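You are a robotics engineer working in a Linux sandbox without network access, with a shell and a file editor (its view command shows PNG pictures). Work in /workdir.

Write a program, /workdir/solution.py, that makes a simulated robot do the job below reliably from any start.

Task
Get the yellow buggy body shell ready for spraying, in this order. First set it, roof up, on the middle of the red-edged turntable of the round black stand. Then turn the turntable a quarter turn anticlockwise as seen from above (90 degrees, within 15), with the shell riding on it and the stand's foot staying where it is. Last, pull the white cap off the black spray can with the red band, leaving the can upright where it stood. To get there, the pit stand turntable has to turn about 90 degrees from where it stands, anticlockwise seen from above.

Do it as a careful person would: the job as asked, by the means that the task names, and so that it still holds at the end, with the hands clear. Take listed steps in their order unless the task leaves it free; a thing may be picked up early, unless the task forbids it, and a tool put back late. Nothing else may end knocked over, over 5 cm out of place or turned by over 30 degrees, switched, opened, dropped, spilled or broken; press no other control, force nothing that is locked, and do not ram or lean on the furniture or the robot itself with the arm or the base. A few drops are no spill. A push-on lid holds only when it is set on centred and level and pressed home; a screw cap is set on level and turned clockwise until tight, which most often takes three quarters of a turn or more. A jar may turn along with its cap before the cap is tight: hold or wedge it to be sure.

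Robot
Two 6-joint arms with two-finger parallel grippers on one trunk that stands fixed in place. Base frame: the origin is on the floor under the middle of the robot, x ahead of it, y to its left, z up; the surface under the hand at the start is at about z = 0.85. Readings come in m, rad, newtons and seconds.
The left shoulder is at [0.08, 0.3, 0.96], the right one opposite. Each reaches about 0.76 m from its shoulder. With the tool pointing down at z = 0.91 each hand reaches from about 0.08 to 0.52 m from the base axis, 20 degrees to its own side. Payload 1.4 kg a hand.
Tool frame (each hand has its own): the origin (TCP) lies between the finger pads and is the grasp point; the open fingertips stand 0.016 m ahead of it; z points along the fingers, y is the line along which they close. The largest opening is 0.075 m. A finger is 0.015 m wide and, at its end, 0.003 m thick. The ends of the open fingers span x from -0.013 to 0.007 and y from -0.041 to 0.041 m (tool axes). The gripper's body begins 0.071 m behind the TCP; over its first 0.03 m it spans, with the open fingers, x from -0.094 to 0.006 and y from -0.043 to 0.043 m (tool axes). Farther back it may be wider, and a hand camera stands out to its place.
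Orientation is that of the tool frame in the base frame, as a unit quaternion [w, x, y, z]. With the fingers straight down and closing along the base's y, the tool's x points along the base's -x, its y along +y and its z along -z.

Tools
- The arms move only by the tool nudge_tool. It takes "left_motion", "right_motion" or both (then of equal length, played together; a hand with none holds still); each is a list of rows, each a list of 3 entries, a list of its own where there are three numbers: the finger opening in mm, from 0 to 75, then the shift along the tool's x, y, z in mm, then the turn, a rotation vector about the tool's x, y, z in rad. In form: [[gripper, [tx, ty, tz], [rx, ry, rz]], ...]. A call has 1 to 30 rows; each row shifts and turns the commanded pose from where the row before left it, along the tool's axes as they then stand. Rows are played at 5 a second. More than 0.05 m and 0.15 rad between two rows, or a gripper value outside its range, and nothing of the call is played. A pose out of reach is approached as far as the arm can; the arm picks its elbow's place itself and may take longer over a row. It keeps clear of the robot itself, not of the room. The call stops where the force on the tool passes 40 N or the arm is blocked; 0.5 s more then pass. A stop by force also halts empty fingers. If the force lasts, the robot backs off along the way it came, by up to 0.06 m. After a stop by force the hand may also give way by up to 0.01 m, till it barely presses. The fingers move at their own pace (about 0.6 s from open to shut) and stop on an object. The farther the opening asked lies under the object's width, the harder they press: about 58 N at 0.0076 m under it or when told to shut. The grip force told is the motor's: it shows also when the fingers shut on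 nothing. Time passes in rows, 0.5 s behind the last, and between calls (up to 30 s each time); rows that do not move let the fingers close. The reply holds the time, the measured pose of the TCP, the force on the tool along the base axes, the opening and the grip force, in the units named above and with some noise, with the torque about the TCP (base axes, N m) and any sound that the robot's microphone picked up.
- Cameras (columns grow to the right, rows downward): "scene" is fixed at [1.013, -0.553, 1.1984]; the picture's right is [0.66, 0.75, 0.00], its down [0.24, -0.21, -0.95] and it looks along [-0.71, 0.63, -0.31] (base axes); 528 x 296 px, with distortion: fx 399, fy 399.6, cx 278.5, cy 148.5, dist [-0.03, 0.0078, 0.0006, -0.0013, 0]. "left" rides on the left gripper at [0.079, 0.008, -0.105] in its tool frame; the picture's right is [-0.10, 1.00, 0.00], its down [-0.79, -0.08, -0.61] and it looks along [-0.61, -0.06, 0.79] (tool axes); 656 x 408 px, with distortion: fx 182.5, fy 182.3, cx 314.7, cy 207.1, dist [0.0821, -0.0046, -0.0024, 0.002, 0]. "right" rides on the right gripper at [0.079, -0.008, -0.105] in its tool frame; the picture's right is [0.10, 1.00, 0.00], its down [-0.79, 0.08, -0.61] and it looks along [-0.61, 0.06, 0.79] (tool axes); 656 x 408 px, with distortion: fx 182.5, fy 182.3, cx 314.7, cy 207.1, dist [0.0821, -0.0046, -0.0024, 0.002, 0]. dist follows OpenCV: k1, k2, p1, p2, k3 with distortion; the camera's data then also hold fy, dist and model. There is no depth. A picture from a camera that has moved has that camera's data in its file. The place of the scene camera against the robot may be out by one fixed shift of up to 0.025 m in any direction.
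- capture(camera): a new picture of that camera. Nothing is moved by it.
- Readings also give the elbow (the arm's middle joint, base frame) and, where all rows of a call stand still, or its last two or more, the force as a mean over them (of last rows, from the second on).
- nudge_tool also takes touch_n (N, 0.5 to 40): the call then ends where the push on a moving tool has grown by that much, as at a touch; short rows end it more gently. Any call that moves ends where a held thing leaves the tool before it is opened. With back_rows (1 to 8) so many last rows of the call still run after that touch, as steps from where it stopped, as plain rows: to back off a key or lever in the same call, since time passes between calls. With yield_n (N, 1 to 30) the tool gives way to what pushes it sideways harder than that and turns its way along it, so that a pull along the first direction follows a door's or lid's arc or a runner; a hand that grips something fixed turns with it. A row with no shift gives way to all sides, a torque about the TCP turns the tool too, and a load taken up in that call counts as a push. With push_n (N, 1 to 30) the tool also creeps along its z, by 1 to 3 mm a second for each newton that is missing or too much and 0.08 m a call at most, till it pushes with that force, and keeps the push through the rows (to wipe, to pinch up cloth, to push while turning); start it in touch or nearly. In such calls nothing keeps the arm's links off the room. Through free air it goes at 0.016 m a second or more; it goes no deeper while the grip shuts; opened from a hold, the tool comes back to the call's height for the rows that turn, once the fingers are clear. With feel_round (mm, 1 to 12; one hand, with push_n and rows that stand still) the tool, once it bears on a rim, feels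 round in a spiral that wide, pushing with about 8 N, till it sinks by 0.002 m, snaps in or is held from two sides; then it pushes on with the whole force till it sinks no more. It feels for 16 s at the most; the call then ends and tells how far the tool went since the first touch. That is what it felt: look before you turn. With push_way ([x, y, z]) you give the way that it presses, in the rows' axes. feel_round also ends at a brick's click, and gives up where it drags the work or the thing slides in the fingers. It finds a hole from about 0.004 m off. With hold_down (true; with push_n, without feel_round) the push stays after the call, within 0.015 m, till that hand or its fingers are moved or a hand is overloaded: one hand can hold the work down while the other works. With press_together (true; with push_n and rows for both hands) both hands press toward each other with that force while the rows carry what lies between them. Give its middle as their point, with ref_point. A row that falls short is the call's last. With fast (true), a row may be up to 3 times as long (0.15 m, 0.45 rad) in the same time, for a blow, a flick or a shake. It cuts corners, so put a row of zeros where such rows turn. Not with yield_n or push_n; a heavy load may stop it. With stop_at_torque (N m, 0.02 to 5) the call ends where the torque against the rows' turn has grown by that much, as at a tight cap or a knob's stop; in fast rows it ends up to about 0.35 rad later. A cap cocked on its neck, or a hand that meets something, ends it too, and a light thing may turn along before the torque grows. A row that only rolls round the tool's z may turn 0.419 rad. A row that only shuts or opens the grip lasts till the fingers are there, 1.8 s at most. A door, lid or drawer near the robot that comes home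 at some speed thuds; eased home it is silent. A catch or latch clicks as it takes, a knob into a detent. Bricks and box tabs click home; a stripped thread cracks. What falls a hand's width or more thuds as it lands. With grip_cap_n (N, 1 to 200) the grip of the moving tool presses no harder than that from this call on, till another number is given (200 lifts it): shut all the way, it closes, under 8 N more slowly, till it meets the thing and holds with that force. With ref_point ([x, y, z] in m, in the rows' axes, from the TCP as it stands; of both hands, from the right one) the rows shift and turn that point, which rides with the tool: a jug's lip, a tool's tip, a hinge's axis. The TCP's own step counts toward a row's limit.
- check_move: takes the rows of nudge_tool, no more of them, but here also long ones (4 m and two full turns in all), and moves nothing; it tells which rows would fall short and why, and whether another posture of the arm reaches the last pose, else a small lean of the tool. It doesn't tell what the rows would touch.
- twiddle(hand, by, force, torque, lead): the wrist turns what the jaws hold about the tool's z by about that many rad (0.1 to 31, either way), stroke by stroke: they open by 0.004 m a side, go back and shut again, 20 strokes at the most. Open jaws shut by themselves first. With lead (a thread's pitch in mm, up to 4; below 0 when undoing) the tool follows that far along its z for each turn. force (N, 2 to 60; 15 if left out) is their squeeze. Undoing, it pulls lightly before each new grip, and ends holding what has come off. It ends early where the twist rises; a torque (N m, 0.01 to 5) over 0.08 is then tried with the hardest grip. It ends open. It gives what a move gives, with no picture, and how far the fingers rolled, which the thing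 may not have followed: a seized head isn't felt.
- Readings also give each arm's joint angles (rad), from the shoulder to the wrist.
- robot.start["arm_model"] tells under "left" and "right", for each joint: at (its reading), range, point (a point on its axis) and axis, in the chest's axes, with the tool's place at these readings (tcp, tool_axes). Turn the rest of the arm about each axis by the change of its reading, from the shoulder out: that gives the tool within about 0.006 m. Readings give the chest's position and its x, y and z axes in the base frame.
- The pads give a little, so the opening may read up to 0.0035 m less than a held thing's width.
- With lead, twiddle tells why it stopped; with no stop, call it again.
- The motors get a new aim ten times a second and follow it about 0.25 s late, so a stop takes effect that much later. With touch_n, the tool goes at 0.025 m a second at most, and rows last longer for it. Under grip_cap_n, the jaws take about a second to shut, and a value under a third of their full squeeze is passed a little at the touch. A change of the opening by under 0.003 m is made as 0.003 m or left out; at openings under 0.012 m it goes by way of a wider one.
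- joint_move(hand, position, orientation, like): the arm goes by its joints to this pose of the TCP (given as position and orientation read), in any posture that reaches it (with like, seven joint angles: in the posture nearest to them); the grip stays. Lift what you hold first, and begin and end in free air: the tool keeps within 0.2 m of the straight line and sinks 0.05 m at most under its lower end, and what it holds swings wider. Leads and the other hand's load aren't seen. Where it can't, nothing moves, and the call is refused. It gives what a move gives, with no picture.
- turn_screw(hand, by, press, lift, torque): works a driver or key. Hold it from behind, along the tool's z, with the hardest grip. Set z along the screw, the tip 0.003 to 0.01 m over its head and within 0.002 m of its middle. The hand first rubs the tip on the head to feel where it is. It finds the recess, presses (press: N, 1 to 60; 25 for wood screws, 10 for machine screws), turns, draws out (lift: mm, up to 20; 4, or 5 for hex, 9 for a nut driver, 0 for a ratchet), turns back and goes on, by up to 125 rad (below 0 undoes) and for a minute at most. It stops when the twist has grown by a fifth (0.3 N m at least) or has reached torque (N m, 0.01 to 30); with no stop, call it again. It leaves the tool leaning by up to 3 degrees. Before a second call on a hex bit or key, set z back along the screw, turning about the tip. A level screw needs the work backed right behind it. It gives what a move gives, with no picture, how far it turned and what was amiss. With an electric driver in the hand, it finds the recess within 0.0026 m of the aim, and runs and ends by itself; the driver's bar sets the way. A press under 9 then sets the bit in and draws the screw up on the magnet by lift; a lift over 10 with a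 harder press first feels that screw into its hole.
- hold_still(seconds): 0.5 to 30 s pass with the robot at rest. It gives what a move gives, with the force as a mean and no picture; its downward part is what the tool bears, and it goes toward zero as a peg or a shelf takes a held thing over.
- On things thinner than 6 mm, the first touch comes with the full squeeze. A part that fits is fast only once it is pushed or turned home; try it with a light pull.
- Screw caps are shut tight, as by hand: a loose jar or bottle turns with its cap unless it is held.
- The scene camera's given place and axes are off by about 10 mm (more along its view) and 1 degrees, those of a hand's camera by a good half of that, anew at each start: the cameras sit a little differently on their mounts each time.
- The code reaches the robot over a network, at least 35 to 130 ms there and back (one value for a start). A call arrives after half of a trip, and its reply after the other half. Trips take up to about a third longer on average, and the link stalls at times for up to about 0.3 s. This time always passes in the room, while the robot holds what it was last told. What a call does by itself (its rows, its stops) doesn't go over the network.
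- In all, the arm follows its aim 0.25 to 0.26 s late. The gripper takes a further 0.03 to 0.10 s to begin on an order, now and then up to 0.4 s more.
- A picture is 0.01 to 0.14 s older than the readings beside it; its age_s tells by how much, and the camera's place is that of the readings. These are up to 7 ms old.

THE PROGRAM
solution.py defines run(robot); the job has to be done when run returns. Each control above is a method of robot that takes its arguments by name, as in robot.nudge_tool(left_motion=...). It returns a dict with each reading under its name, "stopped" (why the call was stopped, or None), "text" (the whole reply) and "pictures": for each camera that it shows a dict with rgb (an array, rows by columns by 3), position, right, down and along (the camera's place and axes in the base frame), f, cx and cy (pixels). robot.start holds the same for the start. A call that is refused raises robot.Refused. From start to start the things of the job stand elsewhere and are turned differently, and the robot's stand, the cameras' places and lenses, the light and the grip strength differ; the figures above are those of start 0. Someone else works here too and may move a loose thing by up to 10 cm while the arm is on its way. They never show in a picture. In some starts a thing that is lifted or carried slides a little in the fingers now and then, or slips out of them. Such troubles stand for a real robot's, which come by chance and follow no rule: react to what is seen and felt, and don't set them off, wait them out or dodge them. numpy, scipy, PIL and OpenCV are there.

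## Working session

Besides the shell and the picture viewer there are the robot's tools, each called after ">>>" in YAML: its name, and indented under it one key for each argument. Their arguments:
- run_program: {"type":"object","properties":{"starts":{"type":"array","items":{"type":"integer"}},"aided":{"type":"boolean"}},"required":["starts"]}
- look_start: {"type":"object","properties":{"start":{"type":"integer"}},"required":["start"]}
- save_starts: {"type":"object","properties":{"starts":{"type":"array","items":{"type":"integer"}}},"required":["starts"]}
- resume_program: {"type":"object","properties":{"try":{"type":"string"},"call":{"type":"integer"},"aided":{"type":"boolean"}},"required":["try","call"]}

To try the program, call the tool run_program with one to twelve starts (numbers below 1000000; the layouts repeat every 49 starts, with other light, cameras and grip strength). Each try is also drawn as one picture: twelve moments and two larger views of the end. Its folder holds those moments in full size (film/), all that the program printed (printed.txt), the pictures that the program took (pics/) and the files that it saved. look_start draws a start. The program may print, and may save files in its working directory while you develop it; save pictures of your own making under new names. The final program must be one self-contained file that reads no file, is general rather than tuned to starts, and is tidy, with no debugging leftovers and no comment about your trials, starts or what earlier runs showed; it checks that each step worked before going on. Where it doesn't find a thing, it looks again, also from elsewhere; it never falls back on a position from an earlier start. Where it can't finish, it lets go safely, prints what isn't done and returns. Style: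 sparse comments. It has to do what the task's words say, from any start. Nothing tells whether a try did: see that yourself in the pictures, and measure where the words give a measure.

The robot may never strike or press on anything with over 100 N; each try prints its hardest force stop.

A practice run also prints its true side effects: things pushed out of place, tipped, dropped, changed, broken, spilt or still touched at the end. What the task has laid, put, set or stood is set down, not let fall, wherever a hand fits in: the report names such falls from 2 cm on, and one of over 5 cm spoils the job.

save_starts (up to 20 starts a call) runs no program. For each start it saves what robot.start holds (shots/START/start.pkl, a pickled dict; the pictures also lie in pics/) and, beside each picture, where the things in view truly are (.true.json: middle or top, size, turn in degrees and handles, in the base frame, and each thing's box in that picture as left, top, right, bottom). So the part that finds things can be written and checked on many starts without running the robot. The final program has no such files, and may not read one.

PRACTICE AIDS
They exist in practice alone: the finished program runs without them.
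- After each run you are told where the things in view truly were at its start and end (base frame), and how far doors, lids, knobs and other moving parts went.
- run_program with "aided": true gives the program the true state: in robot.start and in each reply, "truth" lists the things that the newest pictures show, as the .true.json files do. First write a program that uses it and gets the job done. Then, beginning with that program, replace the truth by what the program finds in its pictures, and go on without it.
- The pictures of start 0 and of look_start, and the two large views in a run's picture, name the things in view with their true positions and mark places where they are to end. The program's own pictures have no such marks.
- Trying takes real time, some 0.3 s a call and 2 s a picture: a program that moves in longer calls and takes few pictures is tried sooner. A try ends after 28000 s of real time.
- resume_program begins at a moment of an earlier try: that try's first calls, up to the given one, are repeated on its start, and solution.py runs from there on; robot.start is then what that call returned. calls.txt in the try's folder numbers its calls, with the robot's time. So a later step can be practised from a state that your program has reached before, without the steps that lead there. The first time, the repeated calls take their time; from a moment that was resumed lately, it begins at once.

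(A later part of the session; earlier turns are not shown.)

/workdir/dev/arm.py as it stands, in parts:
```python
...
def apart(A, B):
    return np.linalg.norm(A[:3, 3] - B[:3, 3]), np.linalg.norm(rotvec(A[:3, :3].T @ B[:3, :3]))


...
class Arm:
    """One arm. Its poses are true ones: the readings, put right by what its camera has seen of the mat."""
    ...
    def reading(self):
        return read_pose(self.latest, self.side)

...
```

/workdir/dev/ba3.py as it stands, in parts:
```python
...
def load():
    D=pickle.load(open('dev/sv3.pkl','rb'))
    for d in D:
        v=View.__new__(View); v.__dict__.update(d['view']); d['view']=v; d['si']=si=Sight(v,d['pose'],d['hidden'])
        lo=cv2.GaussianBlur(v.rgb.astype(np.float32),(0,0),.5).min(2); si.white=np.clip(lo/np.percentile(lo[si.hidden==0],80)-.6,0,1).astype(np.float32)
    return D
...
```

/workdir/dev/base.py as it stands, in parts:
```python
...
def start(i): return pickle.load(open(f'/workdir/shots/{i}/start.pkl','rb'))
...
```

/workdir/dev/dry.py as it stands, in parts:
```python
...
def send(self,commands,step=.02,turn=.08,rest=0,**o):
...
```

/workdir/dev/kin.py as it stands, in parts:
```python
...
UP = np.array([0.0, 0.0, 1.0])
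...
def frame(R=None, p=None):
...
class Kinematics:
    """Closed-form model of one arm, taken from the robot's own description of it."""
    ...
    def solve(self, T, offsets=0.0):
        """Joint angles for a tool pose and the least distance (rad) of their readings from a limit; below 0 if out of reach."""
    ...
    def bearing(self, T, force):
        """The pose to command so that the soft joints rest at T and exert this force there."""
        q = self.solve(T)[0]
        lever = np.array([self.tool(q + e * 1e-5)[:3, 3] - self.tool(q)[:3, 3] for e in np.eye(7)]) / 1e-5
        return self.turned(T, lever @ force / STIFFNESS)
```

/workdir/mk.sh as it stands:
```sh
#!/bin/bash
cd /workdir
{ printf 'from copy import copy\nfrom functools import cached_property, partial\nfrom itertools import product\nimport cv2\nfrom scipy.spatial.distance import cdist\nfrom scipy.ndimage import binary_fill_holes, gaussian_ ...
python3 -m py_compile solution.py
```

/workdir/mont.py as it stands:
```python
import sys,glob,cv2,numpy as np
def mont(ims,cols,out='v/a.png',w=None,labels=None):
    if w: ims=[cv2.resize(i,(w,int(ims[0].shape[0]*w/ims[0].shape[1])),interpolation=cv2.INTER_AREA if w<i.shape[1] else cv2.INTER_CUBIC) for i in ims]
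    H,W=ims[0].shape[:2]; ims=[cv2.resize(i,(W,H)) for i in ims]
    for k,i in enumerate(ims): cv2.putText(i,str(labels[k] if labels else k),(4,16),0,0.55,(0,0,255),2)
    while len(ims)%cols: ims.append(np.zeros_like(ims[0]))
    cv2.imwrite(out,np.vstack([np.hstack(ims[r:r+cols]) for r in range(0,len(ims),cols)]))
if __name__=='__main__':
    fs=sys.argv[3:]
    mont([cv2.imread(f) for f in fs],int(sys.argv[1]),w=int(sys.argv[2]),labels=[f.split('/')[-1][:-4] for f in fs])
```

```bash
cd /workdir; cat dev/things.py dev/cam.py dev/edges.py
```

```text
def colours(rgb):
    """How yellow and how red each pixel is, with the picture's colour cast taken out."""
    im = cv2.GaussianBlur(rgb.astype(np.float32), (0, 0), 0.5)
    light = im.mean(2)
    plain = (light > 40) & (light < 220) & (np.ptp(im, axis=2) < 0.3 * light)
    if plain.sum() > 2000:
        im = im / np.median(im[plain] / light[plain, None], axis=0).astype(np.float32)
    r, g, b = im[..., 0], im[..., 1], im[..., 2]
    hue = (g - b) / np.maximum(r - b, 1)
    strength = (r - b) / (r + 15)
    yellow = np.clip(strength / 0.6, 0, 1) * np.clip((hue - 0.3) / 0.15, 0, 1) * np.clip((1.3 - hue) / 0.2, 0, 1)
    red = np.clip((r - np.maximum(g, b)) / (r + 15) / 0.5, 0, 1) * np.clip((0.42 - hue) / 0.15, 0, 1)
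    return yellow.astype(np.float32), red.astype(np.float32)


class Sight:
    """A picture with the camera's best known pose, its colour maps and what the hand hides."""

    def __init__(self, view, pose, hidden=None, levelled=False):
        self.view, self.pose, self.levelled = view, pose, levelled
        self.yellow, self.red = colours(view.rgb)
        self.gray = np.log(view.rgb.astype(np.float32).mean(2) + 12)
        self.hidden = np.zeros(view.size[::-1], np.uint8) if hidden is None else hidden
        pale = cv2.GaussianBlur(view.rgb.astype(np.float32), (0, 0), 0.5).min(2)
        self.white = np.clip(pale / max(np.percentile(pale[self.hidden == 0], 80), 1) - 0.6, 0, 1).astype(np.float32)

    @cached_property
    def bare(self):
        """Map of the cells where the mat's check shows."""
        shown = sample(self.hidden, self.project(CELLS)) == 0
        bare = weave(self.view, self.pose, CELLS, shown, 0.006)[1] > 0.8
        return cv2.morphologyEx(bare.astype(np.uint8), cv2.MORPH_OPEN, np.ones((7, 7)))

    def project(self, P):
        return self.view.project(P, self.pose)

    def cover(self, parts, T):
        self.hidden = self.hidden | cv2.dilate(paint(self.view, parts, inv(T) @ self.pose), np.ones((5, 5)))

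    def shows(self, px, margin=3):
        return self.view.inside(px, margin) & (sample(self.hidden, px) == 0)

    def normals(self, P, outward):
        px = self.project(P)
        n = self.project(P + 0.001 * outward) - px
        return px, n / (np.linalg.norm(n, axis=-1, keepdims=True) + 1e-9)


# Shell, in mm: place along it (nose first), half width and height of the hull, the same of the spine and cabin.
SHELL = np.array([
    [103.5, 98, 80, 60, 45, 32, 15, 0, -20, -40, -55, -68, -76],
    [9.9, 13.9, 17.4, 23.5, 30.5, 39.5, 47.4, 49.1, 49.1, 48.4, 43.8, 35.2, 30.2],
    [3.3, 6.1, 8.2, 9.3, 11.5, 14.1, 19.1, 22.5, 21.3, 18.4, 17.0, 16.0, 16.1],
    [4.8, 7.6, 11.5, 13.7, 16.3, 19.6, 22.3, 22.1, 22.2, 22.5, 21.5, 18.4, 16.4],
    [6.4, 8.4, 11.8, 14.5, 17.2, 22.5, 32.2, 41.6, 45.1, 39.9, 32.5, 26.8, 25.5]]).T / 1000
SIDE_WINDOW = np.array([[-32, 16.1, 41.5], [5.5, 14.5, 37.6], [9.4, 22.6, 26.8], [-28.2, 24.9, 26.9]]) / 1000
WINDSCREEN = np.array([[5.1, 11.2, 38.2], [5.1, -11.2, 38.2], [24.9, -15.6, 26.3], [24.9, 15.6, 26.3]]) / 1000
ROUNDEL = np.array([[10.9 * np.cos(a) - 17.2, 10.9 * np.sin(a), 42.9 - 0.7 * np.cos(a)] for a in np.arange(8) * np.pi / 4]) / 1000
WING_BLADE = np.array([[x, y, z + d] for x, z in ((-76.5, 27.8), (-102.6, 36.5)) for y in (-43.2, 43.2) for d in (-0.6, 0.6)]) / 1000
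WING_END = np.array([[x, y, z] for x, span in ((-79.5, (25.2, 34.1)), (-103.5, (27.6, 43))) for y in (42, 43.2) for z in span]) / 1000
WING = [WING_BLADE, WING_END, WING_END * [1, -1, 1]]
WING_RIMS = np.vstack([np.linspace(P[i], P[i + k], 24) for P in WING for k in (1, 2, 4) for i in range(8) if not i & k])


def shell_skin():
    rows = np.arange(len(SHELL))
    fine = np.column_stack([np.interp(np.arange(4 * rows[-1] + 1) / 4, rows, c) for c in SHELL.T])
    a = np.linspace(0, np.pi, 25)
    return np.array([np.stack([fine[:, :1] + 0 * a, fine[:, 1 + 2 * k, None] * np.sign(np.cos(a)) * abs(np.cos(a)) ** e,
                               fine[:, 2 + 2 * k, None] * abs(np.sin(a)) ** e], -1) for k, e in enumerate((0.574, 0.523))])


def shell_marks():
    """Points on the rims of windows and roundel, each with the rim's direction, its mark's middle and the way that it faces."""
    rims = []
    for mark in (SIDE_WINDOW, SIDE_WINDOW * [1, -1, 1], WINDSCREEN, ROUNDEL):
        facing = unit(np.cross(mark[2] - mark[0], mark[3] - mark[1]))
        places = [0.5] if mark is ROUNDEL else [0.25, 0.5, 0.75]
        for a, b in zip(mark, np.roll(mark, -1, 0)):
            rims += [[a + (b - a) * u, b - a, mark.mean(0), facing * np.sign(facing[2])] for u in places]
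    return np.array(rims).transpose(1, 0, 2)


SKIN, MARKS = shell_skin(), shell_marks()
HULL, COARSE_HULL = ([SKIN[k, i:i + stride + 1:4, ::thin].reshape(-1, 3) for k in (0, 1) for i in range(0, SKIN.shape[1] - 1, stride)]
                     for stride, thin in ((4, 1), (12, 3)))


def shell_overlap(sight, S, seen):
    """Share of agreement between the yellow patch and the shell's outline at pose S."""
    C = inv(S) @ sight.pose
    body = paint(sight.view, COARSE_HULL, C)[::2, ::2] > 0
    shown = body & (sight.hidden[::2, ::2] == 0) & (paint(sight.view, WING, C)[::2, ::2] == 0)
    return (seen & shown).sum() / max((seen | shown).sum(), 1)


def yellow_patches(sight):
    """Yellow patches, largest first, with the stripes and windows in them filled: each without and with its glare."""
    shown = sight.hidden == 0
    r, g, b = sight.view.rgb.astype(np.float32).transpose(2, 0, 1)
    strong = ((sight.yellow > 0.75) & shown & (g - b > 0.45 * (r - b))).astype(np.uint8)
    strong = cv2.dilate(cv2.morphologyEx(strong, cv2.MORPH_OPEN, np.ones((2, 2))), np.ones((7, 7)))
    _, labels, stats, _ = cv2.connectedComponentsWithStats(strong)
    for (least, spread), k in product([(0.55, 1), (0.25, 6)], 1 + np.argsort(-stats[1:, cv2.CC_STAT_AREA])[:5]):
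        size = max(3, int(0.16 * np.sqrt(stats[k, cv2.CC_STAT_AREA]))) | 1
        disc = cv2.getStructuringElement(cv2.MORPH_ELLIPSE, (size, size))
        patch = (cv2.dilate((labels == k).astype(np.uint8), disc, iterations=spread) > 0) & (sight.yellow > least) & shown
        patch = binary_fill_holes(cv2.morphologyEx(patch.astype(np.uint8), cv2.MORPH_CLOSE, disc))
        if patch.sum() > 120:
            yield patch & shown


def silhouette(view, parts, P, C):
    """Those of the points P that lie on the outline of the parts, their pixels and outward normals, and the parts' mask."""
    mask = paint(view, parts, C, zoom=2)
    rims = cv2.findContours(mask, cv2.RETR_EXTERNAL, cv2.CHAIN_APPROX_NONE)[0]
    rim = np.concatenate([c[::8, 0] for c in rims] + [np.zeros((1, 2), int)])
    soft = cv2.GaussianBlur(mask.astype(np.float32), (0, 0), 3)
    n = -np.column_stack([g[rim[:, 1], rim[:, 0]] for g in np.gradient(soft)[::-1]])
    n /= np.linalg.norm(n, axis=1, keepdims=True) + 1e-9
    px = view.project(P, C)
    k = cKDTree(px).query((rim + 0.5) / 2 - 0.5, 5)[1]
    k = k[np.arange(len(k)), (px[k] * n[:, None]).sum(-1).argmax(1)]
    return P[k], px[k], n, cv2.dilate(mask[::2, ::2], np.ones((5, 5)))


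def shell_edges(sight, S, span):
    """Points of the shell's hull, marks and wing at pose S, and where the picture has their edges."""
    view, C = sight.view, inv(S) @ sight.pose
    *hull, hull_mask = silhouette(view, HULL, SKIN.reshape(-1, 3), C)
    *wing, wing_mask = silhouette(view, WING, WING_RIMS, C)
    W, along, middle, facing = MARKS
    px, look = view.project(W, C), C[:3, 3] - W
    n = (view.project(W + 0.01 * along, C) - px)[:, ::-1] * [1, -1]
    n *= np.sign(((view.project(middle, C) - px) * n).sum(1))[:, None] / (np.linalg.norm(n, axis=1, keepdims=True) + 1e-9)
    kinds = [(*hull, sight.yellow, 0.8, (hull[0][:, 0] > -0.07) & (sample(wing_mask, hull[1]) == 0)),
             (W, px, n, sight.yellow, 0.8, ((look * facing).sum(1) > 0.4 * np.linalg.norm(look, axis=1)) & (sample(wing_mask, px) == 0)),
             (*wing, sight.white, 0, (sample(hull_mask, wing[1]) == 0) | (C[0, 3] < -0.07))]
    found = []
    for P, px, n, image, bleed, use in kinds:
        use = use & sight.shows(px, 5)
        if use.any():
            d, height = find_edges(image, px[use], n[use], span, 1.0)
            found.append((P[use], px[use] + n[use] * (d[:, None] - bleed), n[use], np.clip(height / 0.5, 0, 1) ** 2))
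    return [np.concatenate(a) for a in zip(*found)]


def fit_shell(sight, S, spans=(8, 5, 4, 3), sigma=(0.01, 0.01, 0.0015, 0.008, 0.008, 0.1)):
    """Refines a pose of the shell; also gives the share of its edges that the picture bears out."""
    x = np.zeros(6)
    for span in spans:
        edges = shell_edges(sight, nudge(S, x), span)
        if not edges:
            return S, 0.0
        P, goal, n, w = edges
        x, r = fit_step(lambda x: sight.project(apply(nudge(S, x), P)), x, goal, n, w / 2, sigma, 0.4 * span)
    return nudge(S, x), ((abs(r) < 2) & (w > 0.2)).sum() / max(len(r), 30)


def track_shell(sight, S, **options):
    """The same where the pose at hand may be many pixels out."""
    return max((fit_shell(sight, S @ frame(p=[d, 0, 0]), (14, 9, 6, 4, 3), **options) for d in (-0.006, 0, 0.006)), key=lambda t: t[1])


def climb(score, x, steps, halvings):
    x, steps = np.array(x, float), np.array(steps, float)
    best = score(x)
    for _ in range(halvings):
        for _ in range(8):
            start = best
            for move in np.vstack([np.diag(steps), -np.diag(steps)]):
                s = score(x + move)
                if s > best:
                    best, x = s, x + move
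            if best == start:
                break
        steps /= 2
    return best, x


def lying(x, z):
    return frame(rotz(x[2]), [x[0], x[1], z])


def find_shell(sight, z):
    """Pose of the shell lying roof up at height z (x toward its nose, origin under its middle), or None."""
    best = (1.2, None)
    for patch in yellow_patches(sight):
        c = np.median(sight.view.on_plane(np.argwhere(patch)[::5, ::-1], z + 0.018, sight.pose), axis=0)
        if best[0] > 1.6 or not (0.15 < c[0] < 0.9 and abs(c[1]) < 0.7):
            continue
        score = lambda x: shell_overlap(sight, lying(x, z), patch[::2, ::2])
        starts = [[c[0], c[1], a] for a in np.arange(12) * np.pi / 6]
        for _, x in sorted((climb(score, x, [0.012, 0.012, 0.26], 1) for x in starts), key=lambda t: -t[0])[:4]:
            overlap, x = climb(score, x, [0.006, 0.006, 0.1], 3)
            if overlap > 0.55:
                S, share = fit_shell(sight, lying(x, z))
                if sight.shows(sight.project(apply(S, SKIN[0, :, ::24]))).mean() > 0.6:
                    best = max(best, (overlap + share, S), key=lambda t: t[0])
    return best[1]


PLATE, PLATE_Z = np.array([0.055, 0.0385]), (0.0442, 0.0482)
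PAD, PAD_Z = np.array([0.052, 0.035]), 0.052
FOOT_RADIUS, FOOT_Z = 0.062, 0.007
SIDES = np.array([[1, 0], [0, 1], [-1, 0], [0, -1]])


def rectangle(half, z, places=np.linspace(-0.9, 0.9, 9)):
    """Points round a level rectangle, their outward directions and the directions of its sides."""
    u = np.asarray(places)[None, :, None]
    run = SIDES[:, ::-1] * [-1, 1]
    lift = lambda a: np.column_stack([a.reshape(-1, 2), np.zeros(4 * u.size)])
    return lift((SIDES[:, None] + u * run[:, None]) * half) + UP * z, lift(SIDES[:, None] + 0 * u), lift(run[:, None] + 0 * u)


def circle(radius, z, count=48):
    a = np.arange(count) * 2 * np.pi / count
    out = np.column_stack([np.cos(a), np.sin(a), 0 * a])
    return out * radius + UP * z, out, np.cross(UP, out)


def edge_set(sight, T, shape, toward=None):
    """Pixels of a model edge and its normals in the picture, signed by a direction of the model."""
    P, out, run = shape
    px, t = sight.normals(apply(T, P), run @ T[:3, :3].T)
    n = t[:, ::-1] * [1, -1]
    way = sight.normals(apply(T, P), (out if toward is None else toward + 0 * out) @ T[:3, :3].T)[1]
    return px, n * np.sign((n * way).sum(1))[:, None]


def facing(sight, T, shape):
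    look = apply(inv(T), sight.pose[:3, 3]) - shape[0]
    return (look * shape[1]).sum(1) / np.linalg.norm(look[:, :2], axis=1)


def fit_edges(sight, T, features, sigma, spans):
    """Fits a model given as features(T, span) -> [(shape, toward, search, which points)]; tells which points hold."""
    x = np.zeros(6)
    for span in spans:
        found = []
        for k, (shape, toward, search, use) in enumerate(features(nudge(T, x), span)):
            px, n = edge_set(sight, nudge(T, x), shape, toward)
            use = use & sight.shows(px)
            if use.any():
                d, clear = search(px[use], n[use], span)
                found.append((shape[0][use], px[use] + n[use] * d[:, None], n[use], np.clip(clear, 0, 1) ** 2, np.full(use.sum(), k)))
        if not found:
            return T, np.zeros(0, bool), np.zeros(0, int)
        P, goal, n, w, kind = (np.concatenate(a) for a in zip(*found))
        x, r = fit_step(lambda x: sight.project(apply(nudge(T, x), P)), x, goal, n, w / 2, sigma, 0.4 * span)
    return nudge(T, x), (abs(r) < 1.5) & (w > 0.15), kind


def fit_stand(sight, T, spans=(5, 4, 3, 3)):
    """Refines the stand's pose (x along the turntable); counts the points borne out, and due, on its red edge and foot."""
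    low, high, pad = rectangle(PLATE, PLATE_Z[0]), rectangle(PAD, PLATE_Z[1]), rectangle(PAD, PAD_Z)
    foot, crown = circle(FOOT_RADIUS, 0), circle(FOOT_RADIUS, FOOT_Z)
    red, dark = partial(find_edges, sight.red / 0.4), partial(find_edges, -sight.gray / 0.8)

    def features(T, span):
        near = facing(sight, T, low) > 0.15
        plate = paint(sight.view, [np.vstack([rectangle(PLATE + 0.006, z)[0] for z in (PLATE_Z[0], PAD_Z)])], inv(T) @ sight.pose)
        free = lambda shape: sample(plate, sight.project(apply(T, shape[0]))) == 0
        return [(low, None, red, near), (high, UP, red, near), (foot, None, dark, (facing(sight, T, foot) > 0.1) & free(foot)),
                (crown, UP, dark, (facing(sight, T, crown) > 0.3) & free(crown)), (pad, None, dark, facing(sight, T, pad) < -0.15)]

    T, good, kind = fit_edges(sight, T, features, (0.01, 0.01, 0.001, 0.005, 0.005, 0.1), spans)
    return T, np.array([[good[m].sum(), m.sum()] for m in (kind < 2, kind == 2)])


def plan_view(sight, image, z, x, y):
    X, Y = np.meshgrid(x, y, indexing="ij")
    return sample(image * (sight.hidden == 0), sight.project(np.dstack([X, Y, np.full_like(X, z)])))


def peaks(score, count, gap):
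    score = score.copy()
    for _ in range(count):
        i, j = np.unravel_index(score.argmax(), score.shape)
        yield i, j
        score[max(0, i - gap):i + gap, max(0, j - gap):j + gap] = -np.inf


def stand_score(sight, T, counts):
    def redness(shape, use=True):
        px = sight.project(apply(T, shape[0]))
        return sample(sight.red, px[sight.shows(px) & use]).sum() / max(np.sum(sight.shows(px) & use), 1)

    beyond = rectangle(PLATE, np.mean(PLATE_Z), [-1.3, -1.18, 1.18, 1.3])
    stray = redness(beyond, facing(sight, T, beyond) > 0.15) + sum(redness(rectangle(PAD * k, PAD_Z)) for k in (0.3, 0.55, 0.8))
    return (counts[:, 0] / np.maximum(counts[:, 1], [24, 14])).sum() - 1.5 * stray


def find_stand(sight):
    """Pose of the stand (x along its bare turntable, origin under its middle), or None."""
    res = 0.002
    x, y = np.arange(0.2, 0.9, res), np.arange(-0.45, 0.45, res)
    red = plan_view(sight, sight.red, TABLE + np.mean(PLATE_Z), x, y)
    X, Y = np.meshgrid(*[np.arange(-40, 41) * res] * 2, indexing="ij")
    angles = np.arange(24) * np.pi / 24
    maps = []
    for a in angles:
        out = np.maximum(abs(X * np.cos(a) + Y * np.sin(a)) - PLATE[0], abs(Y * np.cos(a) - X * np.sin(a)) - PLATE[1])
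        ring, beside = abs(out) < 0.003, (abs(out) > 0.009) & (out < 0.018)
        maps.append(cv2.filter2D(red, -1, (ring / ring.sum() - 1.5 * beside / beside.sum()).astype(np.float32), borderType=cv2.BORDER_CONSTANT))
    maps = np.array(maps)
    best = (1.0, None)
    for i, j in peaks(maps.max(0), 10, 6):
        T = lying([x[i], y[j], angles[maps[:, i, j].argmax()]], TABLE)
        corner = np.sign(apply(inv(T), sight.pose[:3, 3])[:2])
        for guess in (T, T @ lying([*corner * (PLATE - PLATE[::-1]), np.pi / 2], 0)):
            fit = fit_stand(sight, guess)
            best = max(best, (stand_score(sight, *fit), fit[0]), key=lambda t: t[0])
    return best[1]


CAN_RADIUS, BODY_RADIUS = 0.033, 0.0323
BAND_Z, CAP_Z = (0.1335, 0.1442), (0.147, 0.199)


def can_side(sight, T, sign, low, high, count=8):
    """Points on one side of the can's outline between two heights."""
    eye, radius = apply(inv(T), sight.pose[:3, 3])[:2], CAN_RADIUS if low > CAP_Z[0] else BODY_RADIUS
    out = rotz(sign * np.arccos(min(radius / np.linalg.norm(eye), 0.99))) @ unit([*eye, 0])
    return out * radius + np.outer(np.linspace(low, high, count), UP), np.tile(out, (count, 1)), np.tile(UP, (count, 1))


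def fit_can(sight, T, lean=0.005, spans=(6, 4, 3), capped=True):
    """Refines the can's pose; also counts the points borne out: band and foot, then two sides each of band, body and cap."""
    band, foot = circle(BODY_RADIUS, BAND_Z[1]), circle(BODY_RADIUS, 0.0042)
    red, dark = partial(find_edges, sight.red / 0.4), partial(find_edges, -sight.gray / 1.2)
    line = partial(find_line, np.log(sight.view.rgb.astype(np.float32) + 20) / 0.5)
    beside = lambda px, n, span: red(px, n, min(span, 6))
    stretches = [(0.012, 0.045), (0.05, 0.085), (0.09, 0.125), (0.153, 0.19)][:3 + capped]
    middle, eye = frame(p=BAND_Z[0] * UP), apply(inv(T), sight.pose[:3, 3])
    fine = max(1.5, 0.5 / np.linalg.norm(eye[:2]) - 0.5)

    def features(M, span):
        T = M @ inv(middle)
        found = [(band, UP, red, facing(sight, T, band) > 0.25), (foot, None, dark, (facing(sight, T, foot) > 0.4) & (eye[2] > 0.06))]
        found += [(can_side(sight, T, s, BAND_Z[0] + 0.001, BAND_Z[1] - 0.002), None, beside, True) for s in (1, -1)]
        if span <= fine:  # a wider search would catch the edges of the label
            found += [(can_side(sight, T, s, *z), None, line, True) for z in stretches for s in (1, -1)]
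        return [((shape[0] - middle[:3, 3], *shape[1:]), *rest) for shape, *rest in found]

    M, good, kind = fit_edges(sight, T @ middle, features, (0.01, 0.01, 0.2 * lean + 0.001, lean, lean, 1e-4), (*spans, fine, 1.5))
    return M @ inv(middle), np.bincount(kind[good], minlength=12)


def track_can(sight, C, capped=True):
    """Pose of the can from close by, where glare may hide one side of its band; or None."""
    side = unit(np.cross(UP, C[:3, 3] - sight.pose[:3, 3]))
    fits = [fit_can(sight, shifted(C, d * side), 0.02, (14, 9, 6, 4, 3, 3), capped) for d in (0, -0.006, 0.006, -0.012, 0.012)]
    T, counts = max(fits, key=lambda fit: fit[1].sum() + min(fit[1][2::2].sum(), fit[1][3::2].sum()))
    return T if counts[0] >= 6 and min(counts[2::2].sum(), counts[3::2].sum()) >= 6 and counts.sum() >= 32 else None


def white_cap(sight, T):
    cap = circle(CAN_RADIUS, np.mean(CAP_Z))
    colour = np.median(sample(sight.view.rgb, sight.project(apply(T, cap[0][facing(sight, T, cap) > 0.5]))), axis=0)
    return colour.min() > max(50, 0.65 * colour.max())


def find_can(sight, capped=True):
    """Pose of the upright can (origin under its middle), or None."""
    x, y = np.arange(0.2, 0.85, 0.003), np.arange(-0.45, 0.5, 0.003)
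    C = np.dstack([*np.meshgrid(x, y, indexing="ij"), np.full((len(x), len(y)), TABLE)])
    to = (sight.pose[:3, 3] - C) * [1, 1, 0]
    far = np.linalg.norm(to, axis=-1, keepdims=True)
    to /= far + 1e-9
    side = np.cross(UP, to)
    red = sight.red * (sight.hidden == 0)
    at = lambda a, r, z: sample(red, sight.project(C + r * (np.cos(a) * to + np.sin(a) * side) + UP * z))
    score = sum(at(a, CAN_RADIUS, BAND_Z[1] - 0.003) + at(a, CAN_RADIUS, BAND_Z[0] + 0.003)
                - at(a, CAN_RADIUS, BAND_Z[1] + 0.006) - at(a, CAN_RADIUS, 0.1) for a in np.linspace(-1.1, 1.1, 5)) / 10
    score -= sum(at(s * 1.45, CAN_RADIUS + 0.005, np.mean(BAND_Z)) for s in (1, -1)) / 4
    score[far[..., 0] < 0.06] = 0
    for i, j in peaks(score, 6, 4):
        if score[i, j] > 0.3:
            T, counts = fit_can(sight, frame(p=C[i, j]), capped=capped)
            sides = min(np.maximum(counts[2:4], counts[10:12]).min(), counts[2:4].max())
            whole = sight.shows(sight.project(apply(T, circle(CAN_RADIUS + 0.002, BAND_Z[0])[0]))).all()
            behind = sight.view.on_plane(sight.project(apply(T, np.outer(np.linspace(0, 0.14, 15), UP))), TABLE, sight.pose)
            solid = sample(sight.bare, on_map(behind)).sum() < 2
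            outlined = counts[0] >= 8 and counts[1:].sum() >= 22 and (sides >= 3 or counts[4:10].sum() >= 40)
            if outlined and whole and solid and (not capped or white_cap(sight, T)):
                return T
    return None
class View:
    """One picture with its lens; pose maps camera axes (right, down, along) into the base frame."""

    def __init__(self, pic):
        self.rgb = np.ascontiguousarray(pic["rgb"])
        self.gray = np.log(self.rgb.astype(np.float32).mean(2) + 8)
        self.f = np.array([pic["f"], pic.get("fy", pic["f"])])
        self.c = np.array([pic["cx"], pic["cy"]])
        self.dist = np.array(pic.get("dist", np.zeros(5)), float)
        R = Rotation.from_matrix(np.column_stack([pic["right"], pic["down"], pic["along"]])).as_matrix()
        self.pose = frame(R, pic["position"])
        self.size = np.array(self.rgb.shape[1::-1])
        corners = np.array([[0, 0], [0, 1], [1, 0], [1, 1]]) * self.size
        self.limit = 1.1 * (self.normal(corners) ** 2).sum(-1).max()

    def _distort(self, x, y):
        k1, k2, p1, p2, k3 = self.dist
        r2 = x * x + y * y
        g = 1 + r2 * (k1 + r2 * (k2 + r2 * k3))
        return x * g + 2 * p1 * x * y + p2 * (r2 + 2 * x * x), y * g + p1 * (r2 + 2 * y * y) + 2 * p2 * x * y

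    def normal(self, px):
        goal = (np.asarray(px, float) - self.c) / self.f
        n = goal.copy()
        for _ in range(25):
            n += 0.7 * (goal - np.stack(self._distort(n[..., 0], n[..., 1]), -1))
        return n

    def project(self, P, pose=None):
        """Pixels of points; those behind or far beside the camera land outside the picture."""
        C = apply(inv(self.pose if pose is None else pose), P)
        z = np.maximum(C[..., 2], 1e-4)
        x, y = C[..., 0] / z, C[..., 1] / z
        shrink = np.sqrt(np.minimum(1, self.limit / (x * x + y * y + 1e-12)))
        return np.stack(self._distort(x * shrink, y * shrink), -1) * self.f + self.c

    def rays(self, px, pose=None):
        n = self.normal(px)
        return np.concatenate([n, np.ones_like(n[..., :1])], -1) @ (self.pose if pose is None else pose)[:3, :3].T

    def on_plane(self, px, z, pose=None):
        o = (self.pose if pose is None else pose)[:3, 3]
        d = self.rays(px, pose)
        return o + d * ((z - o[2]) / np.minimum(d[..., 2:], -1e-3))

    def inside(self, px, margin=2):
        return ((px >= margin) & (px <= self.size - 1 - margin)).all(-1)


def sample(image, px, border=0):
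    px = np.asarray(px, np.float32)
    flat = px.reshape(-1, 2)
    pad = 256 - len(flat) % 256
    grid = np.concatenate([flat, np.zeros((pad, 2), np.float32)]).reshape(-1, 256, 2)
    out = cv2.remap(image, grid, None, cv2.INTER_LINEAR, borderMode=cv2.BORDER_CONSTANT, borderValue=border)
    return out.reshape((-1,) + image.shape[2:])[:len(flat)].reshape(px.shape[:-1] + image.shape[2:])
def nudge(T, x):
    return frame(rot(x[3:6]) @ T[:3, :3], T[:3, 3] + x[:3])


def slopes(image, px, normal, span, soft):
    t = np.arange(-span - 2, span + 2.01, 0.5)
    tangent = normal[:, ::-1] * [1, -1]
    line = px[:, None] + normal[:, None] * t[:, None]
    profile = sum(sample(image, line + s * tangent[:, None]) for s in (-1, 0, 1)) / 3
    return t[3:-3], -gaussian_filter1d(profile, 2 * soft, axis=1, order=1)[:, 3:-3] * 5 * soft


def crests(t, drop, span):
    i = 1 + np.argmax((drop * (1 - 0.4 * (t / span) ** 2))[:, 1:-1], axis=1)
    a, b, c = (drop[np.arange(len(drop)), i + k] for k in (-1, 0, 1))
    return t[i] + 0.25 * np.clip((a - c) / np.minimum(a - 2 * b + c, -1e-9), -1, 1), b


def find_edges(image, px, normal, span, soft=0.8):
    """Along each outward normal: offset (px) and height of the clearest drop of the image."""
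    return crests(*slopes(image, px, normal, span, soft), span)


def find_line(image, px, normal, span):
    """The same for one straight edge of any colours through all the points."""
    t, drop = slopes(image, px, normal, span, 0.8)
    return crests(t, np.tile(abs(np.median(drop, axis=0)).mean(-1), (len(px), 1)), span)


def fit_step(pixels, x, goal, normal, weight, sigma, scale):
    """Robust Gauss-Newton: the parameters, near 0 by sigma, that bring pixels(x) onto the edges at goal."""
    across = lambda x: ((pixels(x) - goal) * normal).sum(1)
    r = across(x)
    J = np.column_stack([(across(x + e * 1e-5) - r) / 1e-5 for e in np.eye(len(x))])
    prior = np.diag(1 / np.asarray(sigma) ** 2)
    step = np.zeros(len(x))
    for _ in range(6):
        w = weight / (1 + ((r + J @ step) / scale) ** 2) ** 2 / scale ** 2
        step = -np.linalg.solve((J.T * w) @ J + prior, (J.T * w) @ r + prior @ x)
    return x + step, r + J @ step
```

```bash
cd /workdir; ls runs | tail -12; cat dev/lg.sh; d=$(ls -d runs/027_start113*); grep -n -v "^  spot\|^#" $d/log.txt | sed -n '/cap is not off/,$p' | cut -c1-220 | head -50
```

```text
024_start18
024_start19
024_start21
024_start9
025_start9
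026_start9
027_start108
027_start113
027_start114
027_start120
027_start18
027_start9
#!/bin/bash
# short view of logs
for d in /workdir/runs/$1*; do echo "== $(basename $d)"; grep -E "${2:-TROUBLE|watch|^plan|OFFSET|REST|SHIFT|dragged|^pull|Trace|Error}" $d/log.txt | cut -c1-${3:-170}; done
53:===== the cap is not off the can 114.9
58:holds [-46.  76.  74.]
61:track [ 3.3 -0.1] lean [ 0.1 -0.8]
64:track [4.  0.9] lean [ 0.2 -0.3]
67:track [-0.4 -0.4] lean [-0.2 -0.2]
68:took left t 144.3 p [0.4375 0.2591 0.9637] lead [2.8 1.  0.6] F [-2.3 -0.5  0.7] op 0.0649 
69:took right t 152.6 p [0.4367 0.2588 1.031 ] lead [ 2.4  1.5 -4. ] F [-4.5 -5.4  0.1] op 0.0649 
70:press left t 157.5 p [0.4333 0.2593 0.9601] lead [-26.2  -8.1 -55.3] F [ 0.7  0.4 10.9] op 0.0649 
71:pull 5 0 False right t 160.4 p [0.4376 0.2581 1.0317] lead [0. 0. 0.] F [-0.7 -0.2  1.4] op 0.0649 stopped in row 9 (right hand): the arm was blocked; the commanded pose is now the measured one
72:  truth [([0.44, 0.251, 0.939], 0), ([0.44, 0.251, 1.023], 0)]
73:TROUBLE the cap did not come off
74:DUMP 1
75:  truth [([0.44, 0.251, 0.939], 0), ([0.44, 0.251, 1.023], 0)]
76:  truth [([0.439, 0.251, 0.939], 0), ([0.439, 0.251, 1.023], 0)]
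81:holds [-46.  76.  74.]
84:track [ 3.9 -1.6] lean [ 0.1 -0.7]
87:track [0.4 0.8] lean [ 0.4 -0.7]
90:track [1.6 1.9] lean [0.3 0.1]
91:took left t 196.5 p [0.4357 0.2617 0.9622] lead [3.6 0.1 3.8] F [-2.6 -0.7  0.1] op 0.0649 
92:took right t 205.6 p [0.4381 0.2593 1.0296] lead [ 0.9  1.5 -6.8] F [-3.7 -5.4  1.1] op 0.0649 
93:press left t 210.6 p [0.4337 0.2601 0.9584] lead [-26.9  -8.  -55.6] F [ 2.4  0.8 12.6] op 0.0649 
94:pull 5 0 False right t 213.7 p [0.4387 0.2582 1.0307] lead [0. 0. 0.] F [-0.1 -0.6 -0.4] op 0.0649 stopped in row 10 (right hand): the arm was blocked; the commanded pose is now the measured one
95:  truth [([0.44, 0.252, 0.939], 0), ([0.441, 0.252, 1.023], 0)]
96:TROUBLE the cap did not come off
97:DUMP 2
98:  truth [([0.441, 0.252, 0.939], 0), ([0.441, 0.252, 1.023], 0)]
99:  truth [([0.44, 0.251, 0.939], 0), ([0.44, 0.251, 1.023], 0)]
104:holds [-46.  76.  74.]
107:track [ 3.2 -2.6] lean [-0.1 -0.4]
110:track [0.3 0.6] lean [ 0.1 -0.6]
113:track [ 6.  -2.4] lean [-0.2  0.2]
116:track [ 0.1 -2.3] lean [-0.1 -0.2]
117:took left t 256.0 p [0.4422 0.2558 0.9621] lead [ 1.8 -0.2  2.9] F [-1.6  0.3  0.4] op 0.0644 
118:took right t 264.5 p [0.4377 0.2582 1.0307] lead [ 2.6  0.9 -7.9] F [-4.7 -6.7  0.2] op 0.0649 
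119:press left t 269.2 p [0.4357 0.2617 0.958 ] lead [-28.2  -8.  -58.2] F [ 0.7 -1.4 12.5] op 0.0644 
120:pull 5 0 False right t 272.4 p [0.4377 0.2584 1.0316] lead [0. 0. 0.] F [-0.5 -1.2  0.3] op 0.0649 stopped in row 10 (right hand): the arm was blocked; the commanded pose is now the measured one
121:  truth [([0.441, 0.251, 0.939], 0), ([0.441, 0.251, 1.023], 0)]
122:TROUBLE the cap did not come off
123:DUMP 3
124:  truth [([0.441, 0.251, 0.939], 0), ([0.441, 0.251, 1.023], 0)]
125:  truth [([0.441, 0.251, 0.939], 0), ([0.441, 0.251, 1.023], 0)]
130:holds [-46.  76.  74.]
133:track [ 4.3 -0.6] lean [ 0.3 -0.7]
136:track [-0.6  1.3] lean [ 0.2 -0.6]
139:track [ 6.9 -0.9] lean [-0.1  0.1]
142:track [-4.2  5.1] lean [0.1 0. ]
145:track [-0.1  1.2] lean [-0.1  0.1]
146:took left t 313.8 p [0.4374 0.2652 0.9609] lead [3.1 0.3 4.3] F [-3.1  1.1  0.1] op 0.0649 
147:took right t 322.5 p [0.4388 0.2595 1.0308] lead [ 2.6  1.4 -8. ] F [-3.9 -5.1  0. ] op 0.0648 
148:press left t 327.5 p [0.4343 0.2596 0.9573] lead [-26.8  -6.9 -55.5] F [ 1.   0.2 11.9] op 0.0649 
```

```bash
cd /workdir; d=$(ls -d runs/027_start113*); grep -n -i "block" $d/calls.txt | cut -c1-300 | head; ls $d; head -3 $d/calls.txt | cut -c1-400
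```

```text
calls.txt
dump_1.pkl
dump_2.pkl
dump_3.pkl
dump_4.pkl
film
film.png
log.txt
pics
printed.txt
sights.pkl
solution.py
1 3.6 s nudge_tool
2 6.5 s nudge_tool
3 9.0 s nudge_tool
```

```bash
cd /workdir; d=$(ls -d runs/027_start113*); awk '$2>135 && $2<170' $d/calls.txt; cat dev/base.py; grep -h "^pull\|^holds\|^press" runs/027_start{9,18,114,108}/log.txt | cut -c1-200
```

```text
75 136.7 s nudge_tool
76 137.5 s nudge_tool
77 138.9 s nudge_tool
78 140.4 s nudge_tool
79 141.7 s nudge_tool
80 142.5 s nudge_tool
81 144.3 s nudge_tool
82 145.8 s nudge_tool
83 146.8 s nudge_tool
84 148.3 s nudge_tool
85 149.5 s nudge_tool
86 150.6 s nudge_tool
87 152.6 s nudge_tool
88 154.3 s nudge_tool
89 155.9 s nudge_tool
90 157.5 s nudge_tool
91 160.4 s nudge_tool
92 161.3 s nudge_tool
93 162.1 s nudge_tool
94 162.2 s capture
95 163.5 s nudge_tool
96 164.8 s nudge_tool
97 166.2 s nudge_tool
98 167.8 s nudge_tool
99 168.0 s capture
100 168.8 s nudge_tool
import sys,pickle,json,glob,os,time
import numpy as np, cv2
from copy import copy
from functools import partial, cached_property
from itertools import product
from scipy.spatial.distance import cdist
from scipy.ndimage import gaussian_filter1d, binary_fill_holes
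from scipy.spatial import cKDTree
sys.path.insert(0,'/workdir')
from mont import mont
for _f in ["kin","cam","weave","edges","hand","body","things","arm","bench","plan"]: exec(open(f'/workdir/dev/{_f}.py').read())
np.set_printoptions(precision=4,suppress=True,linewidth=200)
def start(i): return pickle.load(open(f'/workdir/shots/{i}/start.pkl','rb'))
def things(i):
    T={}
    for c in ['scene','left','right']:
        for t in json.load(open(f'/workdir/shots/{i}/pics/000_{c}.true.json'))['things']: T.setdefault(t['name'],t)
    return T
def loadpic(f):
    d=json.load(open(f[:-4]+'.json')); d['rgb']=cv2.imread(f)[...,::-1].copy(); return d
def top(v,c,half=0.15,res=0.0005,z=0.85,pose=None):
    g=np.arange(-half,half,res); Y,X=np.meshgrid(c[1]-g,c[0]-g)
    return sample(v.rgb,v.project(np.dstack([X,Y,0*X+z]),pose))[...,::-1].copy()
def pose_of(r, side):
    w, x, y, z = r[side + "_orientation"]
    return frame(Rotation.from_quat([x, y, z, w]).as_matrix(), r[side + "_position"])
def nominal(side):
    s=1 if side=='left' else -1
    return frame(Rotation.from_matrix(np.array([[-0.098*s,-0.7872,-0.6088],[0.9952,-0.0775*s,-0.0605*s],[0,-0.6118,0.791]])).as_matrix(),[0.079,0.008*s,-0.105])
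def things(i):
    T={}
    for c in ['scene','left','right']:
        for t in json.load(open(f'/workdir/shots/{i}/pics/000_{c}.true.json'))['things']: T.setdefault(t['name'],t)
    T.setdefault('pit stand',{'centre':T['pit stand top']['top']})
    return T
def overlay(v,sets,size=(520,400),pad=24,gamma=0.7,focus=None):
    q=np.vstack(sets) if focus is None else focus; q=q[v.inside(q,-30)]; c=(q.max(0)+q.min(0))/2; s=min(np.array(size)/(np.ptp(q,axis=0)+pad)); h=np.array(size)/2
    im=cv2.warpAffine((255*(v.rgb[...,::-1]/255.)**gamma).astype(np.uint8),np.array([[s,0,h[0]-s*c[0]],[0,s,h[1]-s*c[1]]]),size,flags=cv2.INTER_CUBIC)
    for k,px in enumerate(sets):
        for u in (px-c)*s+h: cv2.circle(im,tuple(int(round(a)) for a in u),1,[(0,255,0),(255,255,0),(255,0,255),(0,255,255),(255,0,0)][k%5],-1)
    return im[::-1,::-1].copy()
class Fake:
    def __init__(s,i): s.start=start(i)
def world(i):
    r=Fake(i); latest=dict(r.start); L=Arm(r,'left',latest); R=Arm(r,'right',latest); L.other,R.other=R,L
    for A in (L,R): A.offsets=np.zeros(7); A.shift=np.zeros(3); A.clues=[]
    t=things(i); B=Bench(); st=t['pit stand']['centre']
    B.things['stand']=lying([*st[:2],0],TABLE); B.things['can']=lying([*t['red spray paint can']['centre'][:2],0],TABLE)
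    B.things['shell']=lying([*t['buggy body shell']['centre'][:2],np.radians(t['buggy body shell']['yaw']-90)],TABLE); B.left_end=st[1]+.39
    X,Y=CELLS[...,0]-st[0],CELLS[...,1]-st[1]
    rect=lambda x0,x1,y0,y1:(X>x0)&(X<x1)&(Y>y0)&(Y<y1)
    B.bare=rect(-.175,.3,-.65,.39)&~rect(.135,1,-.5,-.27)&~rect(.09,.16,-.04,.15)&~rect(.13,1,.17,1)&~rect(.18,1,-.14,-.085)
    for n in B.things: B.eyes[n]=B.things[n][:3,3]+[-.18,0,.2]; B.bare&=~B.footprint(n,.006,True)
    for A in (L,R): A.latest[A.side+'_position']=[.33,A.kin.base[1],1.11]
    return B,L,R
def sights(run):
    d=glob.glob(f'/workdir/runs/{run}*')[0]; Z=pickle.load(open(d+'/sights.pkl','rb'))
    fs=[f for f in sorted(glob.glob(d+'/pics/*.png')) if 'scene' not in f and not os.path.basename(f).startswith('000')]
    class L:
        def __len__(s): return len(Z)
        def __getitem__(s,k):
            z=Z[k]; v=View(loadpic(fs[k])); si=Sight(v,z['pose'],cv2.dilate(paint(v,hand_parts(z['opening']),z['mount']),np.ones((7,7))),z['levelled']); si.z=z; return si
    return L()
def whole(si,sets=(),gamma=0.75):
    im=(255*(si.view.rgb[...,::-1]/255.)**gamma).astype(np.uint8).copy()
    for k,px in enumerate(sets):
        for u in px: cv2.circle(im,tuple(int(round(a)) for a in u),1,[(0,255,0),(255,255,0),(255,0,255),(0,255,255),(255,0,0)][k%5],-1)
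    return im[::-1,::-1].copy()
def true_pose(si,name):
    t=si.z['truth']
    if name=='shell': t=t['buggy body shell']; return lying([*t['centre'][:2],np.radians(t['yaw']-90)],t['centre'][2]-.022)
    if name=='can': t=t['red spray paint can']; return lying([*t['centre'][:2],0],t['centre'][2]-.089)
    t=t['pit stand turntable']; return lying([*t['centre'][:2],np.radians(t['now'])],TABLE)
def replay(run,i,upto=None):
    B,L,R=world(i); B.bare[:]=False; B.left_end=.3; Z=sights(run)
    for k in range(upto or len(Z)):
        si=Z[k]; B.note(si,keep=si.z['side']=='right')
    return B,L,R
def barepic(B,extra=()):
    im=np.dstack([B.bare*120]*3).astype(np.uint8)
    for n,T in B.things.items(): im[...,2][B.footprint(n,0)]=255
    for P in extra:
        for p in P: cv2.circle(im,(int((p[1]-MAT_Y[0])/CELL),int((p[0]-MAT_X[0])/CELL)),1,(0,255,0),-1)
    return im[::-1,::-1].copy()
def restore(run,tag):
    d=glob.glob(f'/workdir/runs/{run}*')[0]; z=pickle.load(open(f'{d}/dump_{tag}.pkl','rb')); B,L,R=world(int(d.split('start')[1])%49)
    B.__dict__.update(z['bench']); L.latest.update(z['latest'])
    for A in (L,R): A.__dict__.update(z[A.side])
    return B,L,R,z
holds [-38.  86.  74.]
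press left t 163.6 p [0.4298 0.2602 0.9559] lead [-32.5  -8.2 -69.9] F [ 0.5 -0.3 10.3] op 0.0652 
pull 5 0 False right t 165.9 p [0.4311 0.2616 1.027 ] lead [ 0.5  4.1 55.9] F [-1.2 -3.5 -5.3] op 0.0648 
pull 5 0.08 True right t 167.3 p [0.4348 0.2693 1.0649] lead [-1.8 -1.9 17.4] F [-1.7 -0.1 -1.9] op 0.0648 
holds [-41.  80.  86.]
press left t 416.8 p [0.5003 0.2297 0.956 ] lead [-34.   -4.7 -76.2] F [ 1.3 -0.5 11.2] op 0.0653 
pull 5 0 False right t 419.4 p [0.5    0.2348 1.0343] lead [-0.8  1.3 61. ] F [ 5.7  5.1 -2.7] op 0.0635 
pull 5 0.08 True right t 420.9 p [0.5021 0.2373 1.0618] lead [-2.6 -0.8 33.5] F [ 0.2 -0.4 -4.1] op 0.0635 
holds [-46.  85.  80.]
press left t 158.6 p [0.4469 0.2608 0.9587] lead [-25.   -7.7 -51.4] F [ 0.  -0.1 13.2] op 0.0652 
pull 5 0 False right t 161.0 p [0.4493 0.2592 1.0335] lead [ 1.6  4.7 54.5] F [-0.9 -1.3 -5.7] op 0.0643 
pull 5 0.08 True right t 162.3 p [0.4516 0.2644 1.0695] lead [-1.3 -1.1 19. ] F [ 2.2  3.1 -1.5] op 0.0643 
holds [-64.  72.  63.]
press left t 255.4 p [0.4999 0.102  0.9536] lead [-30.6   3.7 -73.7] F [ 0.8 -0.5 11.4] op 0.0648 
pull 5 0 False right t 257.5 p [0.504  0.0971 1.0336] lead [ 6.6  7.1 42.8] F [ 1.9 -0.2 -4.8] op 0.0648 
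pull 5 0.08 True right t 258.9 p [0.5087 0.1048 1.0711] lead [ 1.5 -0.7  5.7] F [-4.8 -2.3 -1.6] op 0.0648 
```

```bash
cd /workdir; cat > dev/probe9.py <<'E'
def run(robot):
    latest = dict(robot.start)
    kin = Kinematics(pickle.load(open('/workdir/shots/15/start.pkl', 'rb'))['arm_model']['right'], frame(p=[0, 0, .96])) if False else None
    print(list(robot.start.keys()))
    A = Arm.__new__(Arm); A.robot, A.side, A.latest = robot, 'right', latest
    A.kin = Kinematics(robot.start["arm_model"]['right'], frame(np.array(robot.start["chest axes"]).T, robot.start["chest position"]))
    A.command = A.reading(); A.grip = 0; A.offsets, A.shift = np.zeros(7), np.zeros(3); A.other = A
    R = A.reading()
    print('q', A.kin.solve(R), A.kin.range.T)
    for f in (2, 3.5, 5, 6.5, 8, 10):
        B = A.kin.bearing(R, UP * f)
        print(f, apart(R, B), A.kin.solve(B))
        s = A.send([B], step=0.01, turn=0.04, rest=2)
        print(s, A.reading()[:3, 3] - R[:3, 3], A.latest['right_force'], 'pop' in A.latest['text'])
        if s or 'pop' in A.latest['text']: print(A.latest['text']); break
E
./mk.sh probe9
```

```text
(no output)
```

>>> resume_program:
  try: "027_start113"
  call: 90
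  aided: true

```text
start 113: the program ran to its end; ended at 163 s after 3 calls; force stops 0; side effects: paint is still touched; paint/cap is still touched; picture: runs/028_start113/film.png
truly, at the start (base frame, m): buggy body shell middle [0.524, -0.259, 0.872], turned -110.0 degrees; pit stand top top [0.52, 0.0, 0.902], turned -90.0 degrees; pit stand turntable middle [0.52, 0.0, 0.897], turned to -0.0 degrees (shut 0.0, open 360.0); red spray paint can middle [0.439, 0.251, 0.939], turned -129.0 degrees; lid middle [0.439, 0.251, 1.023], turned -129.0 degrees; kitchen scale tare button middle [0.654, 0.235, 0.869], slid to -0.0 (shut 0.0, open 0.002); kitchen scale middle [0.74, 0.29, 0.859], turned -90.0 degrees; pliers middle [0.638, 0.058, 0.858], turned -84.0 degrees; steering knuckle middle [0.688, -0.308, 0.877], turned to -0.0 degrees (shut -25.0, open 25.0); front suspension arm middle [0.686, -0.336, 0.875], turned to -0.1 degrees (shut -2.0, open 11.0); ribbed front wheel middle [0.688, -0.302, 0.877], turned -3.0 degrees; pit stand middle [0.52, 0.0, 0.871], turned -90.0 degrees; front suspension arm middle [0.688, -0.413, 0.875], turned to -0.1 degrees (shut -2.0, open 11.0); ribbed front wheel middle [0.69, -0.45, 0.877], turned 0.0 degrees; tie rod middle [0.705, -0.418, 0.877], slid to -0.0 (shut -0.007, open 0.007); drag link middle [0.728, -0.392, 0.879], slid to -0.0 (shut -0.006, open 0.006)
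truly, at the end (base frame, m): buggy body shell middle [0.526, -0.002, 0.924], turned 52.0 degrees; pit stand top top [0.52, 0.0, 0.902], turned 2.0 degrees; pit stand turntable middle [0.52, 0.0, 0.897], turned to 91.5 degrees (shut 0.0, open 360.0); red spray paint can middle [0.44, 0.251, 0.939], turned -128.0 degrees; lid middle [0.44, 0.251, 1.023], turned -128.0 degrees; kitchen scale tare button middle [0.654, 0.235, 0.869], slid to -0.0 (shut 0.0, open 0.002); pit stand middle [0.52, 0.0, 0.871], turned -90.0 degrees; pliers middle [0.638, 0.058, 0.858], turned -84.0 degrees; kitchen scale middle [0.74, 0.29, 0.859], turned -90.0 degrees
truly, parts that move: pit stand turntable turns from 0 (shut) to 360 (open) degrees: -0 at the start, -0.2 to 91.5 on the way, 91.5 at the end; kitchen scale tare button slides from 0 (shut) to 2 (open) mm: -0 at the start, -0 to -0 on the way, -0 at the end; steering knuckle turns from -25 (shut) to 25 (open) degrees: -0 at the start, -0 to -0 on the way, -0 at the end; front suspension arm turns from -2 (shut) to 11 (open) degrees: -0.1 at the start, -0.1 to -0.1 on the way, -0.1 at the end; front suspension arm turns from -2 (shut) to 11 (open) degrees: -0.1 at the start, -0.1 to -0.1 on the way, -0.1 at the end; tie rod slides from -7 (shut) to 7 (open) mm: -0 at the start, -0 to -0 on the way, -0 at the end; drag link slides from -6 (shut) to 6 (open) mm: -0 at the start, -0 to -0 on the way, -0 at the end; servo horn turns from -30 (shut) to 30 (open) degrees: -0 at the start, -0 to -0 on the way, -0 at the end
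['stopped', 'text', 'time_s', 'left_position', 'left_orientation', 'left_force', 'left_mean force', 'left_torque', 'left_opening', 'left_finger_force', 'left_joint angles', 'left_elbow', 'right_position', 'right_orientation', 'right_force', 'right_mean force', 'right_torque', 'right_opening', 'right_finger_force', 'right_joint angles', 'right_elbow', "left joints allow a turn about the tool's z of", 'chest position', 'chest axes', 'truth', 'pictures', 'arm_model']
q (array([ 0.8952,  0.788 ,  0.    ,  1.0145,  0.0075,  1.1518, -0.1483]), np.float64(0.5241811228485302)) [[-2.5831 -1.5359  0.      0.0349 -1.5359  0.0349 -2.0595]
 [ 3.0194  2.0595  0.      3.0543  1.5359  3.1067  2.0595]]
2 (np.float64(0.025349272218556703), np.float64(0.07047871154178088)) (array([ 0.8952,  0.7718,  0.    ,  1.0029, -0.0349,  1.1488, -0.1488]), np.float64(0.5125808289508457))
None [ 0.0015 -0.0006  0.0013] [-1.5, -1.0, 0.1] False
3.5 (np.float64(0.04448506814944609), np.float64(0.1233384129009357)) (array([ 0.8952,  0.7596,  0.    ,  0.9942, -0.0667,  1.1467, -0.1491]), np.float64(0.5038806085275839))
None [ 0.0012 -0.0003  0.0018] [-3.1, -5.2, -3.3] False
5 (np.float64(0.0637125544828611), np.float64(0.17619861471777185)) (array([ 0.8952,  0.7473,  0.    ,  0.9855, -0.0984,  1.1445, -0.1494]), np.float64(0.49518038810431875))
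stopped in row 4 (right hand): the arm was blocked; the commanded pose is now the measured one [ 0.0005 -0.0004  0.0007] [-1.9, -0.3, 0.1] False
time_s: 162.5
left_position: [0.4368, 0.253, 0.9683]
left_orientation: [0.653, 0.298, 0.643, -0.265]
left_force: [-0.5, -0.4, 1.4]
left_mean force: [0.75, -0.14, 11.37]
left_torque: [0.1, -0.04, 0.05]
left_opening: 0.0649
left_finger_force: 41.0
left_joint angles: [-0.271, 0.131, 0.0, 2.648, -1.196, 0.482, -0.059]
left_elbow: [0.112, 0.3152, 1.2221]
right_position: [0.4317, 0.2616, 1.0529]
right_orientation: [0.502, -0.496, 0.602, 0.374]
right_force: [-1.9, -0.3, 0.1]
right_mean force: [1.93, 2.01, -1.1]
right_torque: [0.07, -0.06, -0.06]
right_opening: 0.0648
right_finger_force: 22.7
right_joint angles: [0.894, 0.787, 0.0, 1.011, 0.012, 1.148, -0.148]
right_elbow: [0.1901, -0.1388, 1.146]
right joints allow a turn about the tool's z of: [2.094, -1.92]
chest position: [-0.0001, -0.0002, 0.9602]
chest axes: [[1.0, 0.0, 0.0], [0.0, 1.0, 0.0], [0.0, 0.0, 1.0]]
stops so far: 1
stopped in row 4 (right hand): the arm was blocked; the commanded pose is now the measured one
```

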